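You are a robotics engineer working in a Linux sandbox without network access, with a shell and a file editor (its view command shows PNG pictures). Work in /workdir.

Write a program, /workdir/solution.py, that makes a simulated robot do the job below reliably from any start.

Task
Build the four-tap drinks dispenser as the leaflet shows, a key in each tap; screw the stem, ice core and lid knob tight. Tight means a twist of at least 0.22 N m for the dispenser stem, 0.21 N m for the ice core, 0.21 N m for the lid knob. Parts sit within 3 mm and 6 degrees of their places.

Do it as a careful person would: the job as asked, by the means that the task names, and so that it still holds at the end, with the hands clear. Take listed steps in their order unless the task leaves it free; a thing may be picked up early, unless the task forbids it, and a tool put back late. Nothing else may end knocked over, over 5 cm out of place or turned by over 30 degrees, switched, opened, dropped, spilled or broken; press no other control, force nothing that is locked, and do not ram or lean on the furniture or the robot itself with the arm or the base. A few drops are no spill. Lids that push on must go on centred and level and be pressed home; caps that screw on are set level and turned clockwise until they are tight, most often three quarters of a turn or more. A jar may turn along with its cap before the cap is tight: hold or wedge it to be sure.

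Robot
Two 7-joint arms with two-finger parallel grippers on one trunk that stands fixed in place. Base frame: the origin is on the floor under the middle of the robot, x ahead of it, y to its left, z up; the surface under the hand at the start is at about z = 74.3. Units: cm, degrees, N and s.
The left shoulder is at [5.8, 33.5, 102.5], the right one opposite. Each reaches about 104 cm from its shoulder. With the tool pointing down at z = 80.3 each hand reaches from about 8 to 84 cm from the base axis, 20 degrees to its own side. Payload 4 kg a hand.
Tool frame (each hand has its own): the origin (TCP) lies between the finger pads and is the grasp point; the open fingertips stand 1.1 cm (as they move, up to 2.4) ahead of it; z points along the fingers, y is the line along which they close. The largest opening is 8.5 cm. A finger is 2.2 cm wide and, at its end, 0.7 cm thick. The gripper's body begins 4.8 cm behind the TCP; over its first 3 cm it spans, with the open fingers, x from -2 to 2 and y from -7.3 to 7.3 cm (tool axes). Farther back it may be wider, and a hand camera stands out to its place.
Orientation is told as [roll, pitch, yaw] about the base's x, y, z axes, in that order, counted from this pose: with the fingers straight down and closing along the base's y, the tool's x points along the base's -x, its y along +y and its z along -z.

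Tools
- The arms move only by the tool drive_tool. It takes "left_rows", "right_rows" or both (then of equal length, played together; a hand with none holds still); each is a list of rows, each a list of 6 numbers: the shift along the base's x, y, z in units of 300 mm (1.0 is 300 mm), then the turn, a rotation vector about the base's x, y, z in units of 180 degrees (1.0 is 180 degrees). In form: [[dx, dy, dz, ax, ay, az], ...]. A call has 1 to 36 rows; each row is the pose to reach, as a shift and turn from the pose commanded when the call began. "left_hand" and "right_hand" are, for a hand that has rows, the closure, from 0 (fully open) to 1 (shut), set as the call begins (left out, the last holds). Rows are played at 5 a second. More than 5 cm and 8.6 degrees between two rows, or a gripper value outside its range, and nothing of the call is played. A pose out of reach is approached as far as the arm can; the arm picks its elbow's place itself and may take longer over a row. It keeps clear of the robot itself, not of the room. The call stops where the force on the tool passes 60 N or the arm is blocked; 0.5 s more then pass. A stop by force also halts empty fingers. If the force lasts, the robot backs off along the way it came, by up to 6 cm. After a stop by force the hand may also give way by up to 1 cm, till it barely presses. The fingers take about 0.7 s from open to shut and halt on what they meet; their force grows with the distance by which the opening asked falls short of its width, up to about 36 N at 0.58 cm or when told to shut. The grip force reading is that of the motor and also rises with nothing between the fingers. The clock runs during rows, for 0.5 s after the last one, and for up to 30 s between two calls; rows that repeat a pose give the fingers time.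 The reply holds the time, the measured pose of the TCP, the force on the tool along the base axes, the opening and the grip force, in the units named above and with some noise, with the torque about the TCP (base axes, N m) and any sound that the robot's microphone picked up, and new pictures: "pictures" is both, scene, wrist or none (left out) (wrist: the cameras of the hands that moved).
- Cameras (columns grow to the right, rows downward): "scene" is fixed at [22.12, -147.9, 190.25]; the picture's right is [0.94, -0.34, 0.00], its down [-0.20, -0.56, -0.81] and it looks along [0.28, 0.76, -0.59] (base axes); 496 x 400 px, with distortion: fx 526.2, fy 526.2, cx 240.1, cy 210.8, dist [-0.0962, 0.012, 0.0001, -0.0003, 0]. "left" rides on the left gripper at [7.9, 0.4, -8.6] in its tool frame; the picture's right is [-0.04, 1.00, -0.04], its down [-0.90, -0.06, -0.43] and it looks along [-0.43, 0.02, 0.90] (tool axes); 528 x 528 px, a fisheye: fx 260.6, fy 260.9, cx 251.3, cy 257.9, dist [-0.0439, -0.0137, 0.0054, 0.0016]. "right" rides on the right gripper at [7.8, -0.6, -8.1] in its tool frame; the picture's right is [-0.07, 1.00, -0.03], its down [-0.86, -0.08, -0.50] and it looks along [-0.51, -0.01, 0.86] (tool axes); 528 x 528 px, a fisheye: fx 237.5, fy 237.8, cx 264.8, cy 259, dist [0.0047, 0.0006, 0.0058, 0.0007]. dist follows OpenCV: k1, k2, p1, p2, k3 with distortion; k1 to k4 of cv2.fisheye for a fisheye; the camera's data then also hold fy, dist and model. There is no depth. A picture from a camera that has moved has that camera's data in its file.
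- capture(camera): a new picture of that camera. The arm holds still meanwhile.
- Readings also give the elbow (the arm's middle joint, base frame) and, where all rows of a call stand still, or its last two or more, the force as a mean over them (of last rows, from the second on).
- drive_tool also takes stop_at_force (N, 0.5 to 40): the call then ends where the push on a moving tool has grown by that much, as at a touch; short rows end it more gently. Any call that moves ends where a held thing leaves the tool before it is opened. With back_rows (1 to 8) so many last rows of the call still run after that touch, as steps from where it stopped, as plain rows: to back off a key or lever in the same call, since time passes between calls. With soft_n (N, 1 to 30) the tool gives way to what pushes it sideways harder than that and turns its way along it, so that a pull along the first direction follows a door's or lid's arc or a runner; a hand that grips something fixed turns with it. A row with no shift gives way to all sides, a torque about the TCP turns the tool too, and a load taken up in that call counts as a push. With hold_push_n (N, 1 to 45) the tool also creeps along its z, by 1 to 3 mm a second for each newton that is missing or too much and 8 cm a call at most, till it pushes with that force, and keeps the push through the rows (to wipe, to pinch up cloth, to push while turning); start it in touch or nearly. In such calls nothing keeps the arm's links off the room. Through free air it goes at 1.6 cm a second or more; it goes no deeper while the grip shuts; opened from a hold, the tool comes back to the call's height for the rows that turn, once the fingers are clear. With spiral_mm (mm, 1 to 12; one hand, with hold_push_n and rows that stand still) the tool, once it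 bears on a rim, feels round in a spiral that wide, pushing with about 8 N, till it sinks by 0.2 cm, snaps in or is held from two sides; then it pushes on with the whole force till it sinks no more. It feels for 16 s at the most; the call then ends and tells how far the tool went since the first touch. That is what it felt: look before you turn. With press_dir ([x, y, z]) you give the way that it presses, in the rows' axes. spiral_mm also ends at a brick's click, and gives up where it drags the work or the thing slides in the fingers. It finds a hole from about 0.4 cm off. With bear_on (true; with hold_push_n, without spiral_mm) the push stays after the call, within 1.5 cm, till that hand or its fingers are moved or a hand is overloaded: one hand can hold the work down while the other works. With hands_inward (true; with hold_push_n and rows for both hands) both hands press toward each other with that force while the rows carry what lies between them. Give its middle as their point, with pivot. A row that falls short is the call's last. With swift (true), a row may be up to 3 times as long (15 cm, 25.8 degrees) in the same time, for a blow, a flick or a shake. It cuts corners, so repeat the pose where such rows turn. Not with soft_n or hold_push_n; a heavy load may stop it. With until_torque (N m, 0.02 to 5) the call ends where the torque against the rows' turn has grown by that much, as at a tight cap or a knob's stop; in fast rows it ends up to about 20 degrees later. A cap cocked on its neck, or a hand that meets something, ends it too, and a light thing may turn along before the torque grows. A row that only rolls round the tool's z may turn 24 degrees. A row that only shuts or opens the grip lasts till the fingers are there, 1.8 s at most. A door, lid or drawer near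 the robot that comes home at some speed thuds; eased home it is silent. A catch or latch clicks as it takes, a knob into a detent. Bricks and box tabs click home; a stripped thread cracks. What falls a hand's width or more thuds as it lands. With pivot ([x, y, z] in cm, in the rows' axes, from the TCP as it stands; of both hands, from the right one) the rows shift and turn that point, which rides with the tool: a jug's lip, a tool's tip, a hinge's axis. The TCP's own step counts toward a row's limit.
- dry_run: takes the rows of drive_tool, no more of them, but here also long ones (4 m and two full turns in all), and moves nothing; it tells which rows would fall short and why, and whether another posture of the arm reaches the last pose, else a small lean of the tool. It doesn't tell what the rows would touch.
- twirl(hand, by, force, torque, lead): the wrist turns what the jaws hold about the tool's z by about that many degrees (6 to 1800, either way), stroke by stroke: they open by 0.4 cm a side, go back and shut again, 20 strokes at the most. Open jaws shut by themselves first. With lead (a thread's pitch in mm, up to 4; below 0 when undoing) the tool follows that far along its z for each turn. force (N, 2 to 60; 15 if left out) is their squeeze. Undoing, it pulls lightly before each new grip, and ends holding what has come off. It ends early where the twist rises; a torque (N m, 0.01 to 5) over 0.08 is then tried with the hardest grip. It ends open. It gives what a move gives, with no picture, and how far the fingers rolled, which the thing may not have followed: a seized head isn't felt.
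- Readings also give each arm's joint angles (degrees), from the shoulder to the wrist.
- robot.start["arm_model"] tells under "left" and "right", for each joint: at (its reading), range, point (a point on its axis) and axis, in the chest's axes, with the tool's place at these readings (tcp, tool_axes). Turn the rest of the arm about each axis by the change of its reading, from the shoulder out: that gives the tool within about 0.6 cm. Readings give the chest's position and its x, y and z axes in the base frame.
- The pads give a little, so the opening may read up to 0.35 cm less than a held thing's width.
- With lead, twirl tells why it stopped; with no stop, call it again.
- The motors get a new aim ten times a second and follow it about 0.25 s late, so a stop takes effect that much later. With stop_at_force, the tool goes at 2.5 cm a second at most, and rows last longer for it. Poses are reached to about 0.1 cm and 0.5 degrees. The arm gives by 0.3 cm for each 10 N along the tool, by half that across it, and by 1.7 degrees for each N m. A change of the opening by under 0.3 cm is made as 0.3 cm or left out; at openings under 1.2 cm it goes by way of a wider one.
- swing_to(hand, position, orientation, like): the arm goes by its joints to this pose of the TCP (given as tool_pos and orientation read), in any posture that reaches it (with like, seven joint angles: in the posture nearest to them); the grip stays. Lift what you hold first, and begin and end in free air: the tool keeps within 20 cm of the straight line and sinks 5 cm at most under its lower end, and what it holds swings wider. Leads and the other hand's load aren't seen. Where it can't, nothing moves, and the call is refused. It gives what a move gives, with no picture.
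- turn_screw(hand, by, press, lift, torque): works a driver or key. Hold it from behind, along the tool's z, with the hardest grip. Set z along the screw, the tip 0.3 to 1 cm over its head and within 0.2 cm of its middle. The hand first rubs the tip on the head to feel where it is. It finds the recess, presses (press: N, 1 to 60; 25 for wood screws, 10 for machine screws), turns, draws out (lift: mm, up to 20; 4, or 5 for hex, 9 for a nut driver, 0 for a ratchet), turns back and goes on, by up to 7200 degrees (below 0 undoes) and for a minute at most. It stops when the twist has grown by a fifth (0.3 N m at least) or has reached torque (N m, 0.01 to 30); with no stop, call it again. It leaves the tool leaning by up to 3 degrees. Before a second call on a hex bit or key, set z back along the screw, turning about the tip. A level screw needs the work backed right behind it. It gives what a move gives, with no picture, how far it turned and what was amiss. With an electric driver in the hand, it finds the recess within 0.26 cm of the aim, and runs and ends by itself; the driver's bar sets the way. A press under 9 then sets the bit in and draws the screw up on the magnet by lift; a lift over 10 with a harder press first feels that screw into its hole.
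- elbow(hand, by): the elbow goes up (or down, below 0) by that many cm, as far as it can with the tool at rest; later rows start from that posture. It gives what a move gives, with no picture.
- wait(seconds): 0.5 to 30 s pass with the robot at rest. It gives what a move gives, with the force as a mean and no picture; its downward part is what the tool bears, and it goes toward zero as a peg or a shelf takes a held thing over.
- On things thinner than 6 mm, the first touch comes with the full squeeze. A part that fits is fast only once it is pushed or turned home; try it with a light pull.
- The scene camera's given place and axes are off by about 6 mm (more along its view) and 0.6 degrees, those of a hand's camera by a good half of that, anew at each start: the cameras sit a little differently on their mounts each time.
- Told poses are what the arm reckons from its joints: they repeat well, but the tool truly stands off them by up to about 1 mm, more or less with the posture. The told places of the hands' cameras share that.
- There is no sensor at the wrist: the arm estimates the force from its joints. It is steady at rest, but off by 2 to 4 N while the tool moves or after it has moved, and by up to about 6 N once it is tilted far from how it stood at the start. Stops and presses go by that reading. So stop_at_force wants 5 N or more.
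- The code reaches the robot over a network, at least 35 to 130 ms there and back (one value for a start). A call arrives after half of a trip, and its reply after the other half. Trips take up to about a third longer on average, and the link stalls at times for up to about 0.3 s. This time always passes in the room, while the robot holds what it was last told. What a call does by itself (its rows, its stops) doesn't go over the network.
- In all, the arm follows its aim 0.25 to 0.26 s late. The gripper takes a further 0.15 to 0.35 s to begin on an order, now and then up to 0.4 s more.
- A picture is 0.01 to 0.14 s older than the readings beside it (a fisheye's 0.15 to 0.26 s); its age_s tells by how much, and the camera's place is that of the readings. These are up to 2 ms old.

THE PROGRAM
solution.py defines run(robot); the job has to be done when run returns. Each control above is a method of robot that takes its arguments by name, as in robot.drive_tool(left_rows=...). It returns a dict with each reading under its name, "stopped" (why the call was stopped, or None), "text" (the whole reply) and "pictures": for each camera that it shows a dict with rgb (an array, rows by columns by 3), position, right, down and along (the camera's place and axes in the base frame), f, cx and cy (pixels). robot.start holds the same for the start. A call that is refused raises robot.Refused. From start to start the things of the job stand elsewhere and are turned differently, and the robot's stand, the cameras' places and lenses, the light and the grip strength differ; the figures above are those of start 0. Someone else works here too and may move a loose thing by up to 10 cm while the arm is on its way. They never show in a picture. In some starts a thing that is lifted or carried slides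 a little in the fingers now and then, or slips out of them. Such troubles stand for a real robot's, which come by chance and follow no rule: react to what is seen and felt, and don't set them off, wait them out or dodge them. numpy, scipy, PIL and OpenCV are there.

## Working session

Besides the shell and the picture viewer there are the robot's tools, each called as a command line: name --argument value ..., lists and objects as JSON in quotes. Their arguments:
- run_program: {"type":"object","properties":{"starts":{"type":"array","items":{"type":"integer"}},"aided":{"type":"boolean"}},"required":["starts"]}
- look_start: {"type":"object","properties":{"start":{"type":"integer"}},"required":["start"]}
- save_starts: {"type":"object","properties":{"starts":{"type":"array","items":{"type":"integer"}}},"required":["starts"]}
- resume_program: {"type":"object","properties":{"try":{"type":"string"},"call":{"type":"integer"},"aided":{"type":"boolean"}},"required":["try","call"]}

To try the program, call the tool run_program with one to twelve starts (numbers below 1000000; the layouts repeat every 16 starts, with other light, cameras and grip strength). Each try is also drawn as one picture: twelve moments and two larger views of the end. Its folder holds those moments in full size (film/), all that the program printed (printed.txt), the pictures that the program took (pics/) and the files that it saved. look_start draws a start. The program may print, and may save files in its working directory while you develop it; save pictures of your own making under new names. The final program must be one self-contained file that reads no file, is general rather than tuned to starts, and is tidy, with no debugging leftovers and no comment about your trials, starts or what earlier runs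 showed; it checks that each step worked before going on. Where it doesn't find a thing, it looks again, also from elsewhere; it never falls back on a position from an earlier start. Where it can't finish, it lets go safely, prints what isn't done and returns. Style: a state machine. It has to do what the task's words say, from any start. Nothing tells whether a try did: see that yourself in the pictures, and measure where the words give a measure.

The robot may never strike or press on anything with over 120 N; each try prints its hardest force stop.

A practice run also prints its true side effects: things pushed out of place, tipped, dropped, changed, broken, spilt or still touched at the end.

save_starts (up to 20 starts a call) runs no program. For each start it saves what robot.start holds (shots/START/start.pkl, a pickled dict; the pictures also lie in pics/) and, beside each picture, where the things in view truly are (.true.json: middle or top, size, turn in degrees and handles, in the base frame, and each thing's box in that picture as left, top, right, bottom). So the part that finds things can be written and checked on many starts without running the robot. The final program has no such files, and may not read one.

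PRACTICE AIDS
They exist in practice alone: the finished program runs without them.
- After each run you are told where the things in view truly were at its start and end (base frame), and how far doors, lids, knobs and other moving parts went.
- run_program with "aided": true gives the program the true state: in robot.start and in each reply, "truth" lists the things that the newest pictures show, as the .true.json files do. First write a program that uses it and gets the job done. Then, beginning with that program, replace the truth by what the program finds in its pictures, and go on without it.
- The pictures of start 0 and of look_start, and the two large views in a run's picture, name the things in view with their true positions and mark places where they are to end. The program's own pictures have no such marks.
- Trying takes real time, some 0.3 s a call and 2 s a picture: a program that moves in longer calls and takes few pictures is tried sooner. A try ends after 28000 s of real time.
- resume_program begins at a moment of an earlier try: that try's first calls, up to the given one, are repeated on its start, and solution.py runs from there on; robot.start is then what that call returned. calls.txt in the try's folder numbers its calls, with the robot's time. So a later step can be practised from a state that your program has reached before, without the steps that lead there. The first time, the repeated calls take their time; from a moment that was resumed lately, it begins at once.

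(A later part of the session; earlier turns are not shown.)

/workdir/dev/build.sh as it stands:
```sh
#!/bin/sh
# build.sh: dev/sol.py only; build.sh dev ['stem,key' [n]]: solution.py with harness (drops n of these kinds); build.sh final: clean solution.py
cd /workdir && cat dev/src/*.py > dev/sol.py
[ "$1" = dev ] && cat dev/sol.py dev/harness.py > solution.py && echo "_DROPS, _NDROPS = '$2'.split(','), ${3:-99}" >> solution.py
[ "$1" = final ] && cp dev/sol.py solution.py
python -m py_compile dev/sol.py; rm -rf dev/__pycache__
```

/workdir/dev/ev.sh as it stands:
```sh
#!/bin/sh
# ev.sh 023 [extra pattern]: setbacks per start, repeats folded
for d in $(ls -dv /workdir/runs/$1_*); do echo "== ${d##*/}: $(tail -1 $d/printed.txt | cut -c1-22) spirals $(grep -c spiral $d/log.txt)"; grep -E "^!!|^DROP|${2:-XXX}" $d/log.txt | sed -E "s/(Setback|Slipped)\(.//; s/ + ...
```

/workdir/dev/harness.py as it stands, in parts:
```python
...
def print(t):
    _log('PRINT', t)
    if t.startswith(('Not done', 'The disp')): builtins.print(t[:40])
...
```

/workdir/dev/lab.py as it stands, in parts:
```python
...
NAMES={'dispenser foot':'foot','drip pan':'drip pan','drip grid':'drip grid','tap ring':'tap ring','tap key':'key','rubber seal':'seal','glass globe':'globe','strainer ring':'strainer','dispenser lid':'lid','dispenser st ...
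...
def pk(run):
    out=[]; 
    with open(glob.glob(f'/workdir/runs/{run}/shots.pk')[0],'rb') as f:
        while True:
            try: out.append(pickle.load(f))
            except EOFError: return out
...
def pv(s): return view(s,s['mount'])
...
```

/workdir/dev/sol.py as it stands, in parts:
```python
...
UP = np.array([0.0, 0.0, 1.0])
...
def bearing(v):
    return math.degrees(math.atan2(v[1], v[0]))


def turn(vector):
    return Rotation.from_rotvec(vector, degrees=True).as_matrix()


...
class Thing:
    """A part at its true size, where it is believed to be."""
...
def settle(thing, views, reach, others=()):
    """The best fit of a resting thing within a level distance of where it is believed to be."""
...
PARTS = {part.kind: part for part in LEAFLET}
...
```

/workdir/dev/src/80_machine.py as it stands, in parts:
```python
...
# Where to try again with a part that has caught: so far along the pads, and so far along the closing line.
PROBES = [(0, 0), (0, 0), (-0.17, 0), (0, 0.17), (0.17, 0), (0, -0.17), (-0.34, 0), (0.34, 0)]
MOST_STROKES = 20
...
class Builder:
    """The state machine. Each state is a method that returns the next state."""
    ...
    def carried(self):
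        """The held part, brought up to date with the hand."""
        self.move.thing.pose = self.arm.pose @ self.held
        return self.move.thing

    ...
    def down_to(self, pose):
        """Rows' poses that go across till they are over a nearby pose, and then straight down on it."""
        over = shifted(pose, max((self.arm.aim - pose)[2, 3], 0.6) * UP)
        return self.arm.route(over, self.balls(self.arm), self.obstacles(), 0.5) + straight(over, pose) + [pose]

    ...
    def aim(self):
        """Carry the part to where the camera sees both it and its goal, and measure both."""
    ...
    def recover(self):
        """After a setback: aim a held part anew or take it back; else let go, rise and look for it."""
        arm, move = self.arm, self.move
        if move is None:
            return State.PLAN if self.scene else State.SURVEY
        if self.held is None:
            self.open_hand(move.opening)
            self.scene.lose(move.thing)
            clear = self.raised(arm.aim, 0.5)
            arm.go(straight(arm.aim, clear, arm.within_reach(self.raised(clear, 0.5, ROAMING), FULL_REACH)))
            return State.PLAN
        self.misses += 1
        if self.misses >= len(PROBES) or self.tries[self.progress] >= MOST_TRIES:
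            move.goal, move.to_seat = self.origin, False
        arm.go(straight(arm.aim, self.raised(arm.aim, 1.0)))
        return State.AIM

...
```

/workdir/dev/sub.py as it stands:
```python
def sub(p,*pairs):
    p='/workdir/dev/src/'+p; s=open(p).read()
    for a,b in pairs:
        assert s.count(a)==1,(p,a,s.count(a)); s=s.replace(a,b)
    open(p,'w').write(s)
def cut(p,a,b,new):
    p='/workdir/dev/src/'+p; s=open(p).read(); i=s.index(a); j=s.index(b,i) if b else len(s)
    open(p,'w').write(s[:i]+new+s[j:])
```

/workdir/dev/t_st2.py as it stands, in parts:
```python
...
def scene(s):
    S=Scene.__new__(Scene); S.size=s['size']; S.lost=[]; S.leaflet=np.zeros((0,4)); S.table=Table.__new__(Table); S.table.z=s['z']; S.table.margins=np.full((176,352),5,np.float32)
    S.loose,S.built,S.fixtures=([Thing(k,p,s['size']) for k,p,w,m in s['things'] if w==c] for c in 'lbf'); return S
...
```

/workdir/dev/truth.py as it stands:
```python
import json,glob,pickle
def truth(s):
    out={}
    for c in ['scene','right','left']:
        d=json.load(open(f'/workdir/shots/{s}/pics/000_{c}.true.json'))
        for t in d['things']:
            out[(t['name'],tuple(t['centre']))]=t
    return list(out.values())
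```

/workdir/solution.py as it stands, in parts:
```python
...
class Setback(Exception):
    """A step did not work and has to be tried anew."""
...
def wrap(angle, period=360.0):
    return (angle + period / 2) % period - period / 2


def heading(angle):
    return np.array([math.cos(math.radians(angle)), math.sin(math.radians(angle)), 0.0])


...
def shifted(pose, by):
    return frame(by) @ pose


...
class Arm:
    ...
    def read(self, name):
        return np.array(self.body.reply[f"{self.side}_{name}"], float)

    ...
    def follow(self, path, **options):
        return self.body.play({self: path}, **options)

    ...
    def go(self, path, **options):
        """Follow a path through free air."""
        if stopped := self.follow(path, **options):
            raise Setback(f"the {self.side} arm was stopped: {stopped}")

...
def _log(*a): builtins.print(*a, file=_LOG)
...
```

```bash
cd /workdir/dev; ./ev.sh 043 'FOUND' 100; for r in 49 51 55 59 61 56; do echo "== $r"; grep KEYS ../runs/043_start$r/log.txt | sed 's/KEYS v.\([0-9]*\).*ring 0.0/\1/; s/-\?[0-9]*://g; s/\///g' | tr '\n' '|'; echo; done
```

```text
== 043_start49: The dispenser is built spirals 4
2 !! lower seal: it caught on the way down')
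!! lower strainer: it caught on the way down')
3 !! lower lid: it caught on the way down')
== 043_start51: The dispenser is built spirals 12
!! lower seal: it caught on the way down')
11 !! lower lid: it caught on the way down')
== 043_start53: The dispenser is built spirals 1
!! lower seal: it caught on the way down')
!! lower lid: it caught on the way down')
== 043_start55: The dispenser is built spirals 3
2 !! lower seal: it caught on the way down')
!! lower lid: it caught on the way down')
!! check lid: it is not in its place')
 FOUND v[122, 123, 124] lid m0.66 lean 0 rise 21.3 
== 043_start56: The dispenser is built spirals 2
!! approach foot: it is not where it was')
 FOUND v[15, 16, 17] foot m0.69 lean 0 rise 0.0 
!! aim seal: it slipped out of the fingers')
 FOUND v[72, 73, 74] seal m0.62 lean 4 rise 2.9 
!! lower seal: it slipped out of the fingers')
 FOUND v[79, 80, 81] seal m0.85 lean 0 rise 0.0 
2 !! lower seal: it caught on the way down')
== 043_start57: The dispenser is built spirals 2
== 043_start58: The dispenser is built spirals 4
!! lift stem: it slipped out of the fingers')
 FOUND v[35, 36, 37] stem m0.63 lean 0 rise 0.0 
4 !! lower seal: it caught on the way down')
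!! lower lid: it caught on the way down')
== 043_start59: Not done: squaring a k spirals 3
!! lift drip pan: it slipped out of the fingers')
 FOUND v[28, 29, 30] drip pan m0.74 lean 0 rise 0.0 
2 !! lower seal: it caught on the way down')
== 043_start61: The dispenser is built spirals 13
 FOUND v[29, 30, 31] globe m0.48 lean 0 rise 0.0 
!! approach foot: it is not where it was')
 FOUND v[33, 34, 35] foot m0.68 lean 0 rise 0.0 
2 !! lower seal: it caught on the way down')
12 !! lower lid: it caught on the way down')
== 043_start63: The dispenser is built spirals 2
!! lower key: it caught on the way down')
2 !! lower seal: it caught on the way down')
!! lower strainer: it caught on the way down')
== 49
 82 1.9 -1.3 -8.0 0.5| 86 1.3 -0.0 0.1 1.1| 109 2.2 -0.9 1.9 0.3|
== 51
 83 0.1 6.1 -2.1 -1.7| 87 -3.0 6.7 -2.9 -3.0| 91 -1.2 -1.6 -1.1 -1.4| 126 -0.2 3.2 -2.4 -4.1| 130 0.1 -1.1 -1.4 0.5|
== 55
 95 7.5 4.1 -4.5| 99 -5.7 0.2 0.9 0.1| 103 -3.3 -0.8 2.3 8.9| 107 -5.3 -0.3 1.8 -1.7| 135 1.4 3.0 15.5 0.5| 139 3.8 0.4 -2.4 2.5|
== 59
 95 0.9 -3.4 1.5 2.4| 99 -0.1 -1.0 1.0 3.5| 118 4.6 -10.6 0.6 2.3| 122 0.3 -7.2 -0.2 1.7| 126 -0.1 -12.3 -1.4 2.9| 130 -0.2 -13.6 -1.5 2.4| 134 0.5 -8.7 -0.5 2.5|
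== 61
 104 -2.6 -10.3 -2.2 1.9| 108 -0.9 -3.4 -1.1 1.3| 144 -2.4 2.6 2.2 -0.6|
== 56
 100 1.0 3.8 -4.6 2.6| 104 0.2 -1.3 -4.4 1.8| 123 -0.9 -0.8 2.4 4.2| 127 0.5 0.7 0.7 5.1| 131 5.1 2.3 3.2 5.6|
```

View /workdir/runs/043_start55/film.png

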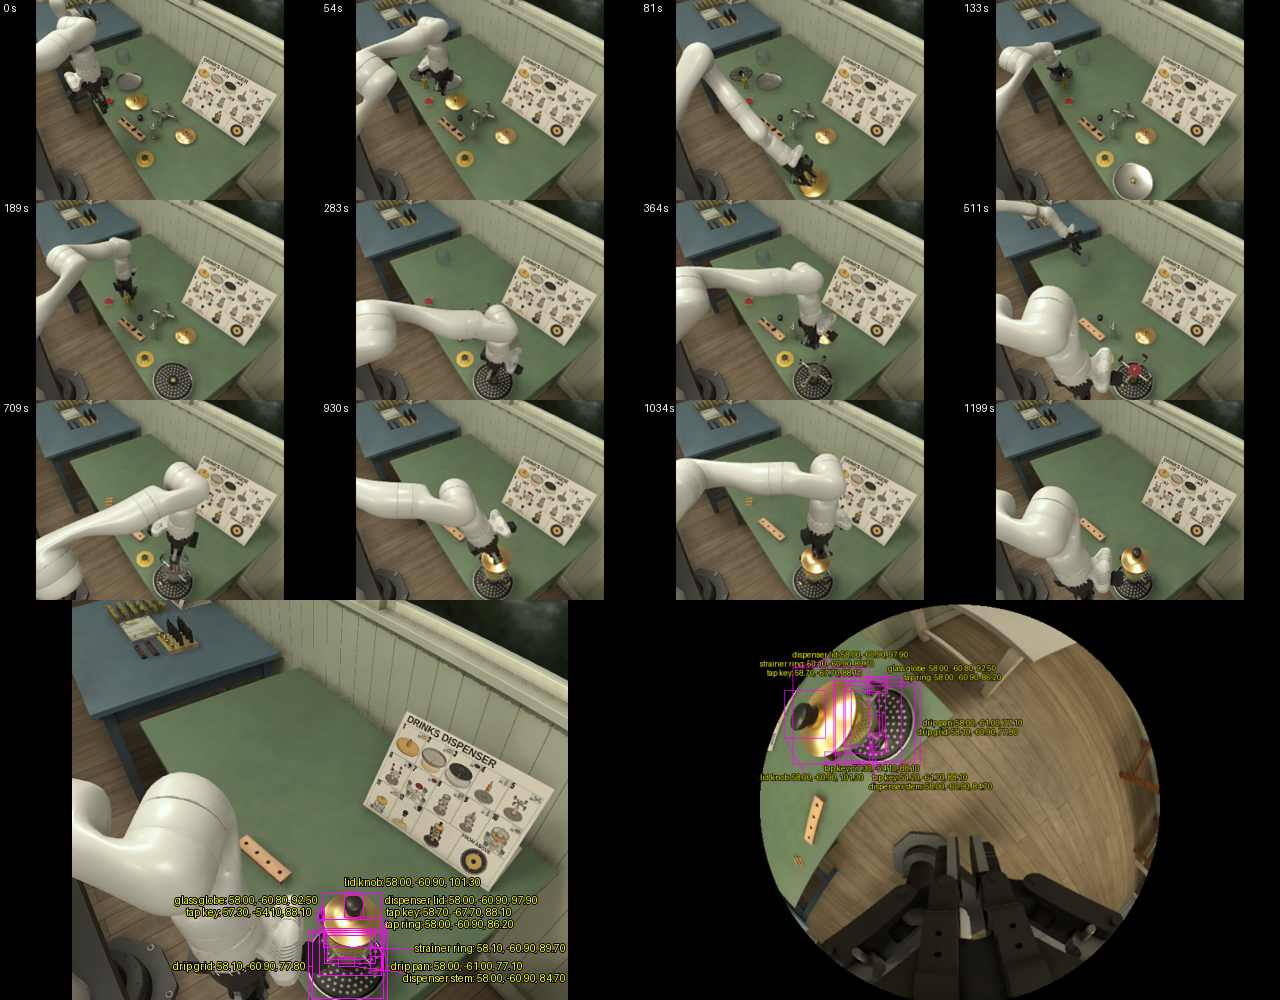

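```bash
cd /workdir/dev; python t_low.py 043 lid | sed "s/it sank and bears again or is held from two sides/SANK/; s/{''.*//" | cut -c5-110 | grep -v '^5[3789]\|^49\|^56'; grep -h "PLAN lid" ../runs/04[23]_*/log.txt | awk '{print $(NF-2)}' | tr '\n' ' '; grep "hold.* lid" ../runs/043_start51/log.txt | cut -c9-90 | head -12
```

```text
51 [-0.03 -0.1   0.37]   | [-0.03 -0.02  0.36] F-2.0 -5.2 8.7 
51 [-0.08 -0.11  0.52]   | [ 0.02 -0.14  0.51] F-2.5 -3.0 5.3 
51 [-0.17 -0.07  2.81]   | [ 0.   -0.17  0.71] F1.2 0.0 -0.2 SANK
51 [-0.12  0.15  2.83]   | [-0.04 -0.2   0.64] F0.9 1.2 0.2 SANK
51 [0.16 0.03 2.83]   | [-0.04 -0.19  0.6 ] F0.1 -0.4 -0.2 SANK
51 [ 0.03 -0.16  0.6 ]   | [ 0.06 -0.08  0.57] F-7.4 -3.0 8.5 
51 [-0.35 -0.1   2.74]   | [ 0.05 -0.13  0.58] F-0.5 0.3 0.8 SANK
51 [-9.17 38.32 23.66]   | [-9.47 38.11 21.48] F0.1 -0.2 0.4 SANK
51 [ 0.07 -0.04  2.52]   | [-0.06  0.07  0.46] F-0.1 -0.1 -1.1 SANK
51 [-0.04 -0.06  2.56]   | [-0.32 -0.17  0.5 ] F0.5 -1.7 0.3 SANK
51 [-0.15  0.01  2.53]   | [-0.26 -0.41  0.37] F0.0 0.1 -1.4 SANK
51 [-0.09  0.03  0.53]   | [ 0.01 -0.11  0.02] F-0.5 0.9 -1.0 SANK
55 [-0.15 -0.01  0.31]   | [-0.1   0.05  0.24] F-6.8 -8.1 8.4 
55 [0.09 0.02 2.53]   | [ 0.43 -0.39 -0.04] F0.1 -2.2 1.3 SANK
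55 [-0.02  0.    0.09]  
61 [-0.02 -0.08  0.6 ]   | [ 0.27 -0.13  0.36] F-4.7 -2.4 -0.2 SANK
61 [-0.06  0.08  2.74]   | [-0.05 -0.22  0.4 ] F0.6 1.4 0.3 SANK
61 [-0.18 -0.1   2.68]   | [ 0.19 -0.03  0.3 ] F0.6 0.7 0.4 SANK
61 [-0.04  0.15  2.7 ]   | [ 0.17 -0.16  0.4 ] F-0.4 0.4 -0.4 SANK
61 [0.18 0.02 1.82]   | [ 0.21 -0.08  1.04] F-0.4 0.2 -1.2 SANK
61 [ 0.1  -0.06  2.15]   | [ 0.15 -0.09  1.24] F0.3 1.6 0.6 SANK
61 [-0.36 -0.12  3.46]   | [-0.13 -0.02  2.58] F0.0 -0.8 0.4 SANK
61 [-3.61 38.25 25.71]   | [-3.88 38.33 23.34] F-0.6 0.5 1.2 SANK
61 [-0.06 -0.01  2.69]   | [-0.48 -0.24  0.49] F-1.0 0.9 -0.8 SANK
61 [-0.04 -0.01  0.54]   | [-0.01 -0.22  0.32] F-7.7 1.7 7.1 
61 [-0.1  -0.05  0.65]   | [-0.06 -0.09  0.51] F1.8 -4.9 6.5 
61 [-0.09  0.13  2.89]   | [-0.08 -0.16  0.54] F-1.1 0.0 1.0 SANK
61 [0.22 0.07 2.86]   | [-0.   -0.18  0.12] F1.3 0.2 0.4 SANK
63 [ 0.03 -0.    0.53]   | [-0.01 -0.04  0.05] F3.5 -5.0 6.6 
20 20 20 20 20 20 10 10 20 20 20 20 10 20 20 20 20 20 10 10 10 20 20 10 20 20 10 v102 lid m0.67 
v103 lid m0.62 
v104 lid m0.41  SLID m0.58 d[ 0.16  0.   -0.11] a[0.   3.89 0.  ] 
v105 lid m0.28  SLID m0.44 d[ 0.12 -0.   -0.15] a[0.   2.54 0.  ] 
v106 lid m0.45 
v107 lid m0.52 
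v108 lid m0.45 
v109 lid m0.49 
v110 lid m0.47 
v111 lid m0.47 
v115 lid m0.73 
v116 lid m0.67 
```

```bash
cd /workdir/dev; cat > t_ax.py <<'E'
from lab import *
for d in sorted(glob.glob(f'/workdir/runs/{sys.argv[1]}_*')):
    run=os.path.basename(d); P=pk(run); I=[i for i,s in enumerate(P) if s['state']=='inspect'][:4]
    A=[n for n,s in enumerate(P[:-1]) if s['kind']=='lid' and s['state']=='aim' and s['goal'][2,3]>s['z']+5]
    if not A: continue
    V=[pv(P[i]) for i in I]; s=P[I[0]]; B={k:Thing(k,p,s['size']) for k,p,w,m in s['things'] if w=='b'}
    core=settle(B['ice core'],V,.3); globe=settle(B['globe'],V,.3,[core])
    a,nx=P[A[0]],P[A[0]+1]; R=turn(UP*bearing(a['tool'][:3,0])); T={NAMES.get(t['name']):t for t in a['truth'] or []}
    lid=Thing('lid',a['tool']@a['held'],a['size']); g2=settle(globe,[pv(a)],.4,[lid,core])
    f=lambda x:((x-core.at)@R)[:2]
    print(run[9:],len(A),'ecc',f(globe.at),'aim',f(nx['goal'][:3,3]),'aimglobe',f(g2.at),*(['true',f(T['ice core']['centre']),'held',((lid.middle-T['lid']['centre'])@R)[:2]] if T else []))
E
python t_ax.py '04[23]'
```

```text
33 1 ecc [-0.02  0.01] aim [-0.02 -0.08] aimglobe [-0.2  -0.24] true [0.02 0.07] held [-0.   -0.12]
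34 10 ecc [-0.13  0.04] aim [ 0.01 -0.22] aimglobe [0.01 0.1 ] true [0.02 0.  ] held [-0.08 -0.05]
35 1 ecc [ 0.16 -0.1 ] aim [ 0.08 -0.  ] aimglobe [0.06 0.02] true [-0.02 -0.  ] held [0.02 0.06]
36 2 ecc [-0.03 -0.02] aim [-0.02 -0.09] aimglobe [ 0.03 -0.25] true [-0.02 -0.01] held [-0.02  0.04]
37 9 ecc [-0.05  0.08] aim [0.03 0.06] aimglobe [-0.31 -0.04] true [-0.02  0.04] held [-0.1 -0.1]
38 1 ecc [-0.01  0.06] aim [-0.    0.02] aimglobe [-0.36  0.02] true [-0.03 -0.  ] held [-0.02 -0.06]
39 1 ecc [-0.01  0.04] aim [0.04 0.13] aimglobe [-0.31  0.22] true [-0.01  0.05] held [-0.04 -0.06]
42 1 ecc [ 0.08 -0.06] aim [ 0.   -0.08] aimglobe [-0.15 -0.12] true [ 0.02 -0.08] held [-0.1  -0.01]
43 1 ecc [0.04 0.06] aim [0.05 0.  ] aimglobe [0.07 0.21] true [-0.02  0.01] held [-0.08 -0.05]
44 2 ecc [0.09 0.03] aim [ 0.05 -0.05] aimglobe [0.05 0.33] true [ 0.03 -0.05] held [-0.11 -0.07]
46 1 ecc [-0.05  0.02] aim [ 0.04 -0.03] aimglobe [-0.27 -0.14] true [-0.01 -0.02] held [-0.04  0.03]
49 4 ecc [-0.06  0.05] aim [-0.02 -0.04] aimglobe [-0.07 -0.24]
51 12 ecc [-0.09 -0.1 ] aim [-0.16  0.03] aimglobe [ 0.04 -0.15]
53 2 ecc [0.01 0.02] aim [-0.15 -0.14] aimglobe [-0.06 -0.36]
55 3 ecc [-0.06  0.09] aim [0.05 0.15] aimglobe [-0.23  0.18]
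56 1 ecc [-0.17  0.01] aim [-0.02  0.06] aimglobe [-0.25 -0.26]
57 1 ecc [0.09 0.05] aim [0.01 0.1 ] aimglobe [-0.13 -0.2 ]
58 2 ecc [ 0.16 -0.  ] aim [-0.11 -0.  ] aimglobe [0.17 0.02]
59 1 ecc [-0.01  0.04] aim [-0.11 -0.02] aimglobe [-0.24  0.22]
61 13 ecc [-0.04 -0.06] aim [0.06 0.11] aimglobe [0.1  0.05]
63 1 ecc [ 0.05 -0.02] aim [-0.12  0.01] aimglobe [-0.03 -0.29]
```

```bash
cd /workdir/dev; cat > t_bias.py <<'E'
from lab import *
R={}
for d in sorted(glob.glob(f'/workdir/runs/042_*')+glob.glob(f'/workdir/runs/027_*')):
    run=os.path.basename(d); P=pk(run)
    for n,s in enumerate(P[:-1]):
        k=s['kind']
        if s['state']!='aim' or P[n-1]['state']!='lift' or s['goal'][2,3]<s['z']+1: continue
        nx=P[n+1]; Q=turn(UP*bearing(s['tool'][:3,0])); me=Thing(k,s['tool']@s['held'],s['size'])
        def tr(kind,p):
            c=[t for t in s['truth'] if NAMES.get(t['name'])==kind]; return min(c,key=lambda t:np.linalg.norm(t['centre']-p)) if c else None
        sup=[Thing(a,p,s['size']) for a,p,w,m in nx['things'] if a==PARTS[k].support][0]
        a,b=tr(k,me.middle),tr(sup.kind,sup.middle)
        if a and b: R.setdefault(k,[]).append([*((me.middle-a['centre'])@Q),*((sup.middle-b['centre'])@Q)[:2],*((sup.middle-b['centre']-me.middle+a['centre'])@Q)[:2],a['tilt']])
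print('held xyz, support xy, landing xy, tilt')
for k,v in R.items(): print(f'{k:9}',len(v),np.median(v,0),np.std(v,0)[5:7])
E
python t_bias.py
```

```text
held xyz, support xy, landing xy, tilt
drip pan  24 [-0.06  0.02  0.03 -0.02 -0.03  0.02 -0.    1.  ] [0.06 0.12]
drip grid 24 [-0.04 -0.02 -0.04 -0.   -0.03  0.03 -0.01  0.  ] [0.07 0.06]
stem      24 [ 0.03 -0.04 -0.   -0.04 -0.02 -0.09  0.01  0.  ] [0.06 0.06]
tap ring  24 [-0.02 -0.02 -0.02 -0.03 -0.01 -0.   -0.01  0.  ] [0.08 0.05]
key       94 [-0.08 -0.01 -0.05 -0.02 -0.03  0.05 -0.03  0.  ] [0.08 0.07]
seal      23 [-0.08 -0.01 -0.01 -0.01 -0.06  0.05 -0.03  0.  ] [0.09 0.06]
globe     23 [-0.02  0.03 -0.14 -0.03 -0.03 -0.01 -0.06  2.  ] [0.13 0.11]
ice core  23 [-0.01 -0.02  0.08 -0.02 -0.01 -0.04  0.01  0.  ] [0.08 0.06]
strainer  22 [-0.11 -0.02 -0.04 -0.04 -0.05  0.08 -0.01  0.  ] [0.07 0.06]
lid       24 [-0.06 -0.05 -0.02 -0.01 -0.01  0.07  0.01  0.  ] [0.07 0.08]
knob      22 [-0.06 -0.03 -0.05 -0.03 -0.05  0.04 -0.02  0.  ] [0.08 0.05]
```

```bash
cd /workdir/dev; python - <<'E'
from sub import *
sub('80_machine.py',
('if self.misses >= len(PROBES) or','if self.misses >= self.part.offers or'),
('[(0, 0), (0, 0), (-0.17, 0), (0, 0.17), (0.17, 0), (0, -0.17), (-0.34, 0), (0.34, 0)]','[(0, 0), (-0.1, 0), (-0.05, 0.17), (-0.05, -0.17), (-0.25, 0), (0.15, 0), (0, 0), (0.3, 0)]'))
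E
cat > x_lid.py <<'E'

_lower = Builder.lower
_TR = dict(n=0)
def lower(self):
    arm, move, part = self.arm, self.move, self.part
    if part.kind != 'lid' or not move.to_seat or _TR['n'] >= 9: return _lower(self)
    radius = (0, 0.15, 0.27)[_TR['n'] % 3]; _TR['n'] += 1; size = self.scene.size
    home = move.goal @ np.linalg.inv(self.held); R = turn(UP * bearing(arm.aim[:3, 0]))
    h = lambda: (arm.pose - home)[2, 3]
    arm.go(self.down_to(shifted(home, ((part.entry - part.seat) * size + 1.0) * UP)))
    for k, p in enumerate(PROBES):
        if k: arm.go([shifted(home, R[:, :2] @ p + (h() + 0.5) * UP)] * 3)
        miss = (move.goal[:3, 3] + R[:, :2] @ p - self.carried().at) * [1, 1, 0]
        arm.follow([shifted(arm.aim, miss - z * UP) for z in np.arange(0.1, h() - 0.9, 0.2)], stop_at_force=6)
        if h() < 1.4: break
    a = h(); F0 = arm.read('ft_force')
    if a < 1.4:
        top = shifted(arm.aim, (0.75 - a) * UP)
        arm.follow([shifted(top, radius * min(1, (i + 1) / 4) * heading(60 * i) - 0.0135 * i * UP) for i in range(34)] + [shifted(top, -0.45 * UP)])
        b = h(); F = arm.read('ft_force') - F0
        arm.follow([shifted(arm.aim, -z * UP) for z in np.arange(0.05, 0.9, 0.1)], stop_at_force=5, pictures='wrist')
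        T = self.body.reply.get('truth') or []; ring = [t['yaw'] for t in T if t['name'] == 'tap ring']
        _log(f"XL r{radius} probes {k} {b:.2f} F{F[2]:.0f} end {h():.2f} tilt {[t['tilt'] for t in T if t['name'] == 'dispenser lid']} keys {[int(wrap(t['yaw'] - ring[0], 90)) for t in T if t['name'] == 'tap key' and ring]}")
    else: _log(f'XL r{radius} no entry {a:.2f}')
    self.misses = 8; self.tries[self.progress] = 0
    raise Setback('trial')
Builder.lower = lower
E
./build.sh dev; cat x_lid.py >> ../solution.py; python -m py_compile ../solution.py
```

```text
(no output)
```

run_program --starts '[34,37,51,61,49,58]' --aided true

```text
start 34: the program ran to its end; ended at 2205 s after 598 calls; force stops 0; side effects: none; picture: runs/044_start34/film.png
truly, at the start (base frame, cm): dispenser foot middle [70.6, -26.4, 76.7], turned -80.0 degrees; drip pan middle [83.8, -6.2, 74.8], turned -98.0 degrees; drip grid middle [70.2, -45.9, 75.1], turned -101.0 degrees; tap ring middle [72.3, 6.8, 75.8], turned -49.0 degrees; tap key middle [53.8, -40.1, 76.2], turned 64.0 degrees; tap key middle [53.0, -44.2, 76.2], turned 19.0 degrees; tap key middle [52.2, -48.3, 76.2], turned -17.0 degrees; tap key middle [51.4, -52.4, 76.2], turned -10.0 degrees; rubber seal middle [54.9, -15.7, 75.3], turned 103.0 degrees; glass globe middle [86.3, 10.3, 78.0], turned -87.0 degrees; strainer ring middle [57.9, -65.6, 74.8], turned -94.0 degrees; dispenser lid middle [72.0, -67.2, 75.8], turned -126.0 degrees; dispenser stem middle [68.1, -11.0, 79.7], turned -121.0 degrees; ice core middle [57.1, -48.7, 79.9], turned -76.0 degrees; lid knob middle [50.8, -32.0, 75.5], turned -114.0 degrees; key block middle [52.6, -46.2, 74.9], turned -101.0 degrees
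truly, at the end (base frame, cm): drip pan middle [66.1, -26.8, 76.3], turned -120.0 degrees; drip grid middle [66.1, -26.9, 76.9], turned -85.0 degrees; tap ring middle [66.1, -26.9, 85.2], turned -117.0 degrees; tap key middle [72.1, -29.9, 87.1], turned 63.0 degrees; tap key middle [60.1, -23.9, 87.1], turned 64.0 degrees; tap key middle [63.5, -30.8, 77.6], turned -131.0 degrees; tap key middle [65.9, -9.9, 74.8], turned -180.0 degrees; rubber seal middle [66.1, -26.8, 87.2], turned 75.0 degrees; glass globe middle [66.1, -26.9, 91.4], turned -112.0 degrees; strainer ring middle [57.9, -65.6, 74.8], turned -94.0 degrees; dispenser lid middle [72.0, -67.2, 75.8], turned -126.0 degrees; dispenser stem middle [66.1, -26.9, 83.7], turned -130.0 degrees; ice core middle [66.1, -26.9, 93.8], turned -80.0 degrees; lid knob middle [50.8, -32.0, 75.5], turned -114.0 degrees; key block middle [52.5, -46.4, 74.9], turned -101.0 degrees
Not done: key, key, strainer, lid, knob

start 37: the program ran to its end; ended at 1626 s after 515 calls; force stops 0; side effects: none; picture: runs/044_start37/film.png
truly, at the start (base frame, cm): dispenser foot middle [75.6, -14.2, 76.5], turned -90.0 degrees; drip pan middle [80.4, 3.3, 74.5], turned -102.0 degrees; drip grid middle [72.1, -35.5, 74.9], turned -71.0 degrees; tap ring middle [67.3, 15.4, 75.5], turned -67.0 degrees; tap key middle [50.9, -30.7, 75.9], turned -79.0 degrees; tap key middle [50.6, -35.0, 75.9], turned -1.0 degrees; tap key middle [50.3, -39.3, 75.9], turned -157.0 degrees; tap key middle [49.9, -43.6, 75.9], turned 95.0 degrees; rubber seal middle [62.2, -16.0, 75.1], turned -69.0 degrees; glass globe middle [91.3, 17.2, 77.8], turned -89.0 degrees; strainer ring middle [49.6, -55.0, 74.5],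 turned -142.0 degrees; dispenser lid middle [74.7, -53.9, 75.6], turned -84.0 degrees; dispenser stem middle [58.5, 4.8, 79.5], turned -122.0 degrees; ice core middle [58.4, -41.4, 79.7], turned -91.0 degrees; lid knob middle [58.0, -22.1, 75.2], turned -94.0 degrees; key block middle [50.4, -37.1, 74.6], turned -94.0 degrees
truly, at the end (base frame, cm): drip pan middle [58.0, -3.0, 76.0], turned -132.0 degrees; drip grid middle [58.1, -3.0, 76.7], turned 5.0 degrees; tap ring middle [58.1, -2.9, 85.2], turned -98.0 degrees; tap key middle [64.9, -3.9, 87.2], turned -98.0 degrees; tap key middle [57.2, -9.7, 87.2], turned -8.0 degrees; tap key middle [51.4, -2.0, 87.2], turned -98.0 degrees; tap key middle [59.1, 3.9, 87.2], turned 172.0 degrees; rubber seal middle [58.1, -3.0, 87.3], turned -64.0 degrees; glass globe middle [58.1, -2.9, 91.6], turned -135.0 degrees; strainer ring middle [58.2, -2.9, 88.8], turned -86.0 degrees; dispenser lid middle [63.0, -23.1, 75.8], turned -32.0 degrees; dispenser stem middle [58.1, -2.9, 83.7], turned -141.0 degrees; ice core middle [58.1, -2.9, 94.0], turned -112.0 degrees; lid knob middle [49.5, -20.6, 75.2], turned 34.0 degrees
Not done: lid, knob

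start 51: the program ran to its end; ended at 1616 s after 543 calls; force stops 0; side effects: none; picture: runs/044_start51/film.png
truly, at the start (base frame, cm): dispenser foot middle [72.2, -22.4, 76.4], turned -59.0 degrees; drip pan middle [85.5, -1.6, 74.5], turned -67.0 degrees; drip grid middle [76.8, -42.6, 74.9], turned -104.0 degrees; tap ring middle [66.3, 19.2, 75.5], turned -74.0 degrees; tap key middle [56.3, -37.2, 75.9], turned 65.0 degrees; tap key middle [55.7, -41.3, 75.9], turned -26.0 degrees; tap key middle [55.2, -45.5, 75.9], turned 173.0 degrees; tap key middle [54.6, -49.6, 75.9], turned 24.0 degrees; rubber seal middle [60.6, -3.7, 75.0], turned 52.0 degrees; glass globe middle [91.6, 18.7, 77.7], turned -140.0 degrees; strainer ring middle [57.8, -57.5, 74.5], turned -86.0 degrees; dispenser lid middle [74.6, -61.4, 75.6], turned -102.0 degrees; dispenser stem middle [68.9, -4.8, 79.4], turned -139.0 degrees; ice core middle [63.9, -47.6, 79.6], turned -120.0 degrees; lid knob middle [63.2, -40.1, 75.3], turned -104.0 degrees; key block middle [55.4, -43.4, 74.6], turned -98.0 degrees
truly, at the end (base frame, cm): drip pan middle [65.3, -23.0, 76.0], turned -86.0 degrees; drip grid middle [65.2, -23.0, 76.6], turned -95.0 degrees; tap ring middle [65.2, -23.0, 84.9], turned -98.0 degrees; tap key middle [71.8, -23.9, 86.7], turned 81.0 degrees; tap key middle [66.2, -16.4, 86.7], turned -7.0 degrees; tap key middle [64.2, -29.5, 86.7], turned 173.0 degrees; tap key middle [58.7, -22.0, 86.7], turned 81.0 degrees; rubber seal middle [65.2, -22.9, 86.9], turned 28.0 degrees; glass globe middle [65.2, -22.9, 91.0], turned -177.0 degrees; strainer ring middle [65.2, -23.0, 88.3], turned -60.0 degrees; dispenser lid middle [65.1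, -22.9, 96.2], turned -54.0 degrees; dispenser stem middle [65.2, -23.0, 83.4], turned 178.0 degrees; ice core middle [65.2, -23.0, 93.4], turned -153.0 degrees; lid knob middle [65.2, -23.0, 99.5], turned -171.0 degrees; key block middle [55.4, -43.4, 74.6], turned -98.0 degrees
The dispenser is built.

start 61: the program ran to its end; ended at 2289 s after 706 calls; force stops 0; side effects: none; picture: runs/044_start61/film.png
truly, at the start (base frame, cm): dispenser foot middle [65.3, -27.9, 75.9], turned -84.0 degrees; drip pan middle [80.5, -10.5, 73.8], turned -96.0 degrees; drip grid middle [70.8, -52.1, 74.2], turned -93.0 degrees; tap ring middle [67.1, 7.6, 74.9], turned -39.0 degrees; tap key middle [47.5, -33.3, 75.3], turned 179.0 degrees; tap key middle [47.1, -37.7, 75.3], turned -150.0 degrees; tap key middle [46.7, -42.2, 75.3], turned -115.0 degrees; tap key middle [46.2, -46.7, 75.3], turned -157.0 degrees; rubber seal middle [54.4, -21.0, 74.5], turned 86.0 degrees; glass globe middle [89.7, 6.8, 77.3], turned -107.0 degrees; strainer ring middle [47.2, -57.8, 73.8], turned -92.0 degrees; dispenser lid middle [69.0, -69.4, 75.0], turned -115.0 degrees; dispenser stem middle [60.0, -7.9, 79.1], turned -104.0 degrees; ice core middle [53.0, -49.1, 79.3], turned -102.0 degrees; lid knob middle [56.6, -44.4, 74.6], turned -80.0 degrees; seal rest middle [54.1, -21.1, 73.6], turned -85.0 degrees
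truly, at the end (base frame, cm): drip pan middle [65.0, -31.1, 75.4], turned -66.0 degrees; drip grid middle [65.0, -31.0, 76.1], turned -80.0 degrees; tap ring middle [65.0, -31.0, 85.0], turned -43.0 degrees; tap key middle [60.1, -36.3, 87.0], turned 138.0 degrees; tap key middle [69.8, -25.8, 87.0], turned 129.0 degrees; tap key middle [70.3, -35.8, 87.0], turned -130.0 degrees; tap key middle [59.7, -26.2, 87.0], turned -146.0 degrees; rubber seal middle [64.9, -31.0, 87.1], turned 59.0 degrees; glass globe middle [65.0, -31.1, 91.6], turned -148.0 degrees; strainer ring middle [65.0, -31.0, 88.7], turned -60.0 degrees; dispenser lid middle [65.0, -31.0, 97.2], turned -99.0 degrees; dispenser stem middle [65.0, -31.1, 83.4], turned 143.0 degrees; ice core middle [65.0, -31.1, 94.1], turned 124.0 degrees; lid knob middle [65.0, -31.1, 100.8], turned 25.0 degrees; key block middle [46.9, -40.0, 73.9], turned -95.0 degrees
Not done: key, key, squaring a key, squa

start 49: the program ran to its end; ended at 1241 s after 352 calls; force stops 0; side effects: dd key1 on the floor; picture: runs/044_start49/film.png
truly, at the start (base frame, cm): dispenser foot middle [67.6, -15.4, 77.2], turned -114.0 degrees; drip pan middle [80.2, 8.4, 75.1], turned -107.0 degrees; drip grid middle [77.3, -29.6, 75.5], turned -92.0 degrees; tap ring middle [63.2, 21.5, 76.2], turned -39.0 degrees; tap key middle [55.8, -26.4, 76.6], turned -33.0 degrees; tap key middle [56.5, -30.8, 76.6], turned -75.0 degrees; tap key middle [57.3, -35.2, 76.6], turned -147.0 degrees; tap key middle [58.1, -39.6, 76.6], turned 35.0 degrees; rubber seal middle [53.6, -0.9, 75.7], turned -86.0 degrees; glass globe middle [88.5, 25.6, 78.6], turned -67.0 degrees; strainer ring middle [60.9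, -54.1, 75.1], turned -74.0 degrees; dispenser lid middle [77.5, -51.6, 76.3], turned -92.0 degrees; dispenser stem middle [64.3, 4.9, 80.3], turned -93.0 degrees; ice core middle [67.2, -41.3, 80.5], turned -65.0 degrees; lid knob middle [63.6, -29.5, 75.9], turned -88.0 degrees; key block middle [56.9, -33.0, 75.2], turned -80.0 degrees
truly, at the end (base frame, cm): drip pan middle [61.0, -12.9, 76.7], turned -123.0 degrees; drip grid middle [61.0, -12.9, 77.4], turned -76.0 degrees; tap ring middle [60.9, -12.9, 86.2], turned -38.0 degrees; tap key middle [65.3, -7.3, 88.2], turned -37.0 degrees; tap key middle [66.5, -17.2, 88.2], turned -128.0 degrees; tap key middle [55.4, -8.5, 88.2], turned 52.0 degrees; rubber seal middle [61.0, -12.9, 88.3], turned -124.0 degrees; glass globe middle [61.0, -12.9, 92.8], turned -118.0 degrees; strainer ring middle [60.9, -54.1, 75.1], turned -74.0 degrees; dispenser lid middle [77.5, -51.6, 76.3], turned -92.0 degrees; dispenser stem middle [61.0, -12.9, 84.6], turned 46.0 degrees; ice core middle [61.0, -12.9, 95.3], turned 69.0 degrees; lid knob middle [63.6, -29.5, 75.9], turned -88.0 degrees
Not done: key, strainer, lid, knob

start 58: the program ran to its end; ended at 1592 s after 549 calls; force stops 0; side effects: none; picture: runs/044_start58/film.png
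truly, at the start (base frame, cm): dispenser foot middle [71.6, -12.6, 75.8], turned -107.0 degrees; drip pan middle [81.0, 3.2, 73.8], turned -91.0 degrees; drip grid middle [75.5, -34.8, 74.2], turned -99.0 degrees; tap ring middle [64.7, 21.2, 74.9], turned -72.0 degrees; tap key middle [56.3, -31.0, 75.2], turned -140.0 degrees; tap key middle [55.3, -35.1, 75.2], turned -1.0 degrees; tap key middle [54.4, -39.2, 75.2], turned 43.0 degrees; tap key middle [53.5, -43.3, 75.2], turned 102.0 degrees; rubber seal middle [54.8, -6.1, 74.5], turned 79.0 degrees; glass globe middle [84.2, 23.7, 77.1], turned -123.0 degrees; strainer ring middle [60.4, -57.7, 73.8], turned -54.0 degrees; dispenser lid middle [77.1, -54.2, 74.9], turned -94.0 degrees; dispenser stem middle [66.2, 1.0, 78.7], turned -119.0 degrees; ice core middle [64.8, -45.3, 78.9], turned -74.0 degrees; lid knob middle [61.3, -34.6, 74.6], turned -80.0 degrees; key block middle [54.9, -37.1, 73.9], turned -103.0 degrees
truly, at the end (base frame, cm): drip pan middle [64.2, -17.1, 75.3], turned -150.0 degrees; drip grid middle [64.2, -17.1, 76.0], turned -83.0 degrees; tap ring middle [64.1, -17.1, 84.3], turned -108.0 degrees; tap key middle [57.8, -15.0, 86.2], turned -108.0 degrees; tap key middle [62.0, -23.5, 86.2], turned -18.0 degrees; tap key middle [70.4, -19.2, 86.2], turned 71.0 degrees; tap key middle [66.2, -10.8, 86.2], turned 161.0 degrees; rubber seal middle [64.2, -17.1, 86.3], turned 46.0 degrees; glass globe middle [64.2, -17.1, 90.5], turned -170.0 degrees; strainer ring middle [64.1, -17.1, 87.7], turned -17.0 degrees; dispenser lid middle [64.1, -17.0, 95.7], turned -84.0 degrees; dispenser stem middle [64.1, -17.1, 82.8], turned 68.0 degrees; ice core middle [64.1, -17.1, 92.8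], turned 106.0 degrees; lid knob middle [64.1, -17.1, 99.0], turned 10.0 degrees
The dispenser is built.
```

```bash
cd /workdir/dev; for d in ../runs/044_*; do echo $d; grep XL $d/log.txt | cut -c4-; done; ./ev.sh 044 FOUND 90 | grep -v trial
```

```text
../runs/044_start34
../runs/044_start37
r0 probes 0 0.35 F0 end 0.01 tilt [0] keys [0, 0, 0, 0]
r0.15 probes 0 0.29 F-1 end 0.09 tilt [0] keys [0, 0, 0, 0]
r0.27 probes 1 0.28 F-1 end 0.08 tilt [0] keys [0, 0, 0, 0]
r0 probes 0 0.32 F0 end 0.01 tilt [0] keys [0, 0, 0, 0]
r0.15 probes 0 0.23 F1 end 0.14 tilt [0] keys [0, 0, 0, 0]
r0.27 probes 0 0.35 F-0 end 0.01 tilt [0] keys [0, 0, 0, 0]
r0 probes 1 0.35 F0 end 0.06 tilt [0] keys [0, 0, 0, 0]
r0.15 probes 0 0.83 F7 end 0.83 tilt [0] keys [0, 0, 0, 0]
r0.27 probes 1 0.25 F3 end -0.07 tilt [5] keys [0, 0, 0, 0]
../runs/044_start49
../runs/044_start51
r0 probes 1 0.33 F0 end 0.05 tilt [0] keys [0, -1, 0, 0]
r0.15 probes 0 0.32 F0 end 0.07 tilt [0] keys [0, -1, 0, 0]
r0.27 probes 1 0.28 F-1 end 0.06 tilt [0] keys [0, -1, 0, 0]
r0 probes 0 0.60 F6 end 0.51 tilt [2] keys [0, -1, 1, 0]
r0.15 probes 0 0.30 F-1 end 0.07 tilt [0] keys [0, -1, 1, 0]
r0.27 probes 0 0.26 F-1 end 0.04 tilt [0] keys [0, -1, 1, 0]
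r0 probes 0 0.36 F0 end 0.08 tilt [0] keys [0, -1, 1, 0]
r0.15 probes 0 0.25 F-0 end 0.07 tilt [0] keys [0, -1, 1, 0]
r0.27 probes 4 0.18 F0 end 0.09 tilt [0] keys [0, -1, 1, 0]
../runs/044_start58
r0 probes 0 0.38 F-1 end 0.01 tilt [0] keys [-1, 0, 0, 0]
r0.15 probes 0 0.55 F4 end 0.53 tilt [1] keys [-1, 0, 0, 0]
r0.27 probes 1 0.30 F1 end -0.02 tilt [0] keys [-1, 0, 0, 0]
r0 probes 0 0.35 F0 end 0.01 tilt [0] keys [-1, 0, 0, 0]
r0.15 probes 0 0.31 F-0 end -0.00 tilt [0] keys [-1, 0, 0, 0]
r0.27 probes 0 0.24 F-1 end -0.01 tilt [0] keys [-1, 0, 0, 0]
r0 probes 5 0.53 F4 end 0.49 tilt [1] keys [-1, 0, 0, 0]
r0.15 probes 0 0.35 F-0 end 0.02 tilt [0] keys [-1, 0, 0, 0]
r0.27 probes 0 0.27 F1 end -0.00 tilt [0] keys [-1, 0, 0, 0]
../runs/044_start61
r0 probes 1 0.32 F-1 end -0.00 tilt [0] keys [-1, 0, -1, -1]
r0.15 no entry 2.72
r0.27 probes 0 0.28 F-1 end 0.05 tilt [0] keys [-1, 0, -1, -1]
r0 probes 0 0.32 F2 end -0.00 tilt [0] keys [-1, 0, -1, -1]
r0.15 no entry 2.76
r0.27 probes 0 0.31 F-0 end 0.02 tilt [0] keys [-1, 0, -1, -1]
r0 probes 3 0.33 F1 end 0.03 tilt [0] keys [-1, 0, -1, -1]
r0.15 no entry 2.71
r0.27 probes 0 0.27 F0 end -0.00 tilt [0] keys [-1, 0, -1, -1]
== 044_start34: Not done: key, key, st spirals 1
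!! lower seal: it caught on the way down')
 FOUND v[93, 94, 95] key m0.56 lean 104 rise 0.0 err[-0.03 -0.09 -0.04] tilt 103
!! approach key: drive_tool was refused: row 19 steps farther than a row can; nothing move
 FOUND v[129, 130, 131] key m0.57 lean 100 rise 0.0 err[-0.08 -0.1 -0.07] tilt 103
!! approach key: drive_tool was refused: row 19 steps farther than a row can; nothing move
 FOUND v[159, 160, 161] key m0.60 lean 107 rise 0.0 err[-0. -0.14 0.02] tilt 103
!! approach key: drive_tool was refused: row 20 steps farther than a row can; nothing move
 FOUND v[192, 193, 194] key m0.56 lean 99 rise 0.0 err[-0.08 -0.12 -0.07] tilt 103
!! approach key: drive_tool was refused: row 19 steps farther than a row can; nothing move
 FOUND v[225, 226, 227] key m0.59 lean 99 rise 0.0 err[-0.04 -0.12 -0.07] tilt 103
!! approach key: drive_tool was refused: row 21 steps farther than a row can; nothing move
 FOUND v[255, 256, 257] key m0.55 lean 99 rise 0.0 err[-0.05 -0.1 -0.07] tilt 103
!! approach key: drive_tool was refused: row 19 steps farther than a row can; nothing move
 FOUND v[288, 289, 290] key m0.57 lean 99 rise 0.0 err[-0.04 -0.12 -0.07] tilt 103
!! approach key: drive_tool was refused: row 19 steps farther than a row can; nothing move
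 FOUND v[321, 322, 323] key m0.58 lean 99 rise 0.0 err[-0.04 -0.1 -0.07] tilt 103
!! approach key: drive_tool was refused: row 21 steps farther than a row can; nothing move
 FOUND v[354, 355, 356] key m0.57 lean 100 rise 0.0 err[-0.05 -0.12 -0.07] tilt 103
 FOUND v[363, 364, 365] key m0.36 lean 84 rise 0.0 err[ 0.46 1.9 -0.1 ] tilt 103
== 044_start37: Not done: lid, knob spirals 1
!! approach drip grid: it is not where it was')
 FOUND v[33, 34, 35] drip grid m0.75 lean 0 rise 0.0 err[-0.06 0.02 -0.11] tilt 0
!! lower globe: it caught on the way down')
!! lower strainer: it caught on the way down')
!! aim lid: it slipped out of the fingers')
 FOUND v[126, 127, 128] lid m0.81 lean 0 rise 0.0 err[-0.05 -0.02 -0.1 ] tilt 0
!! aim lid: it slipped out of the fingers')
 FOUND v[150, 151, 152] lid m0.80 lean 0 rise 0.0 err[-0.04 -0.02 -0.1 ] tilt 0
!! aim lid: it slipped out of the fingers')
 FOUND v[169, 170, 171] lid m0.73 lean 0 rise 0.0 err[ 0.03 -0.02 -0.4 ] tilt 4
 FOUND v[179, 180, 181] knob m0.48 lean 177 rise 0.0 err[ 0.32 -0.09 -0.04] tilt 74
!! grasp lid: the fingers did not close on it')
 FOUND v[183, 184, 185] knob m0.45 lean 175 rise 0.0 err[ 0.25 0. -0.01] tilt 76
!! approach lid: it is not where it was')
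 FOUND v[187, 188, 189] knob m0.43 lean 176 rise 0.0 err[ 0.26 0.02 -0.03] tilt 76
!! approach lid: it is not where it was')
 FOUND v[191, 192, 193] knob m0.42 lean 177 rise 0.0 err[ 0.25 0.01 -0.04] tilt 76
!! approach lid: it is not where it was')
 FOUND v[198, 199, 200] knob m0.45 lean 171 rise 0.0 err[ 0.17 -0.2 0.05] tilt 76
!! approach lid: it is not where it was')
 FOUND v[202, 203, 204] knob m0.46 lean 172 rise 0.0 err[0.22 0.12 0.04] tilt 76
!! approach lid: it is not where it was')
 FOUND v[206, 207, 208] knob m0.46 lean 175 rise 0.0 err[ 0.25 0.01 -0.02] tilt 76
!! approach lid: it is not where it was')
 FOUND v[210, 211, 212] knob m0.44 lean 176 rise 0.0 err[ 0.22 0.01 -0.02] tilt 76
!! approach lid: it is not where it was')
 FOUND v[214, 215, 216] knob m0.45 lean 176 rise 0.0 err[ 0.23 0.02 -0.03] tilt 76
== 044_start49: Not done: key, straine spirals 1
2 !! lower seal: it caught on the way down')
== 044_start51: The dispenser is built spirals 4
!! lower seal: it caught on the way down')
3 !! lower lid: it caught on the way down')
== 044_start58: The dispenser is built spirals 1
!! lift drip pan: it slipped out of the fingers')
 FOUND v[23, 24, 25] drip pan m0.84 lean 0 rise 0.0 err[-0.11 0.02 0.03] tilt 0
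!! aim drip pan: it slipped out of the fingers')
 FOUND v[30, 31, 32] drip pan m0.74 lean 23 rise 0.0 err[-0.06 0.01 0.04] tilt 23
!! lower seal: it caught on the way down')
!! approach lid: it is not where it was')
 FOUND v[115, 116, 117] lid m0.74 lean 0 rise 0.0 err[-0.08 0.04 0.01] tilt 0
!! lift lid: it slipped out of the fingers')
 FOUND v[138, 139, 140] lid m0.76 lean 0 rise 0.0 err[0. 0.01 0.01] tilt 0
!! aim lid: it slipped out of the fingers')
 FOUND v[180, 181, 182] lid m0.79 lean 0 rise 0.0 err[-0.07 -0. 0.01] tilt 0
== 044_start61: Not done: key, key, sq spirals 3
 FOUND v[29, 30, 31] globe m0.47 lean 0 rise 0.0 err[-0.04 0.02 -0.11] tilt 0
!! approach foot: it is not where it was')
 FOUND v[33, 34, 35] foot m0.69 lean 0 rise 0.0 err[ 0.02 0.03 -0.13] tilt 0
!! lower key: it caught on the way down')
3 !! lower seal: it caught on the way down')
2 !! aim lid: the ice core is not where it was')
```

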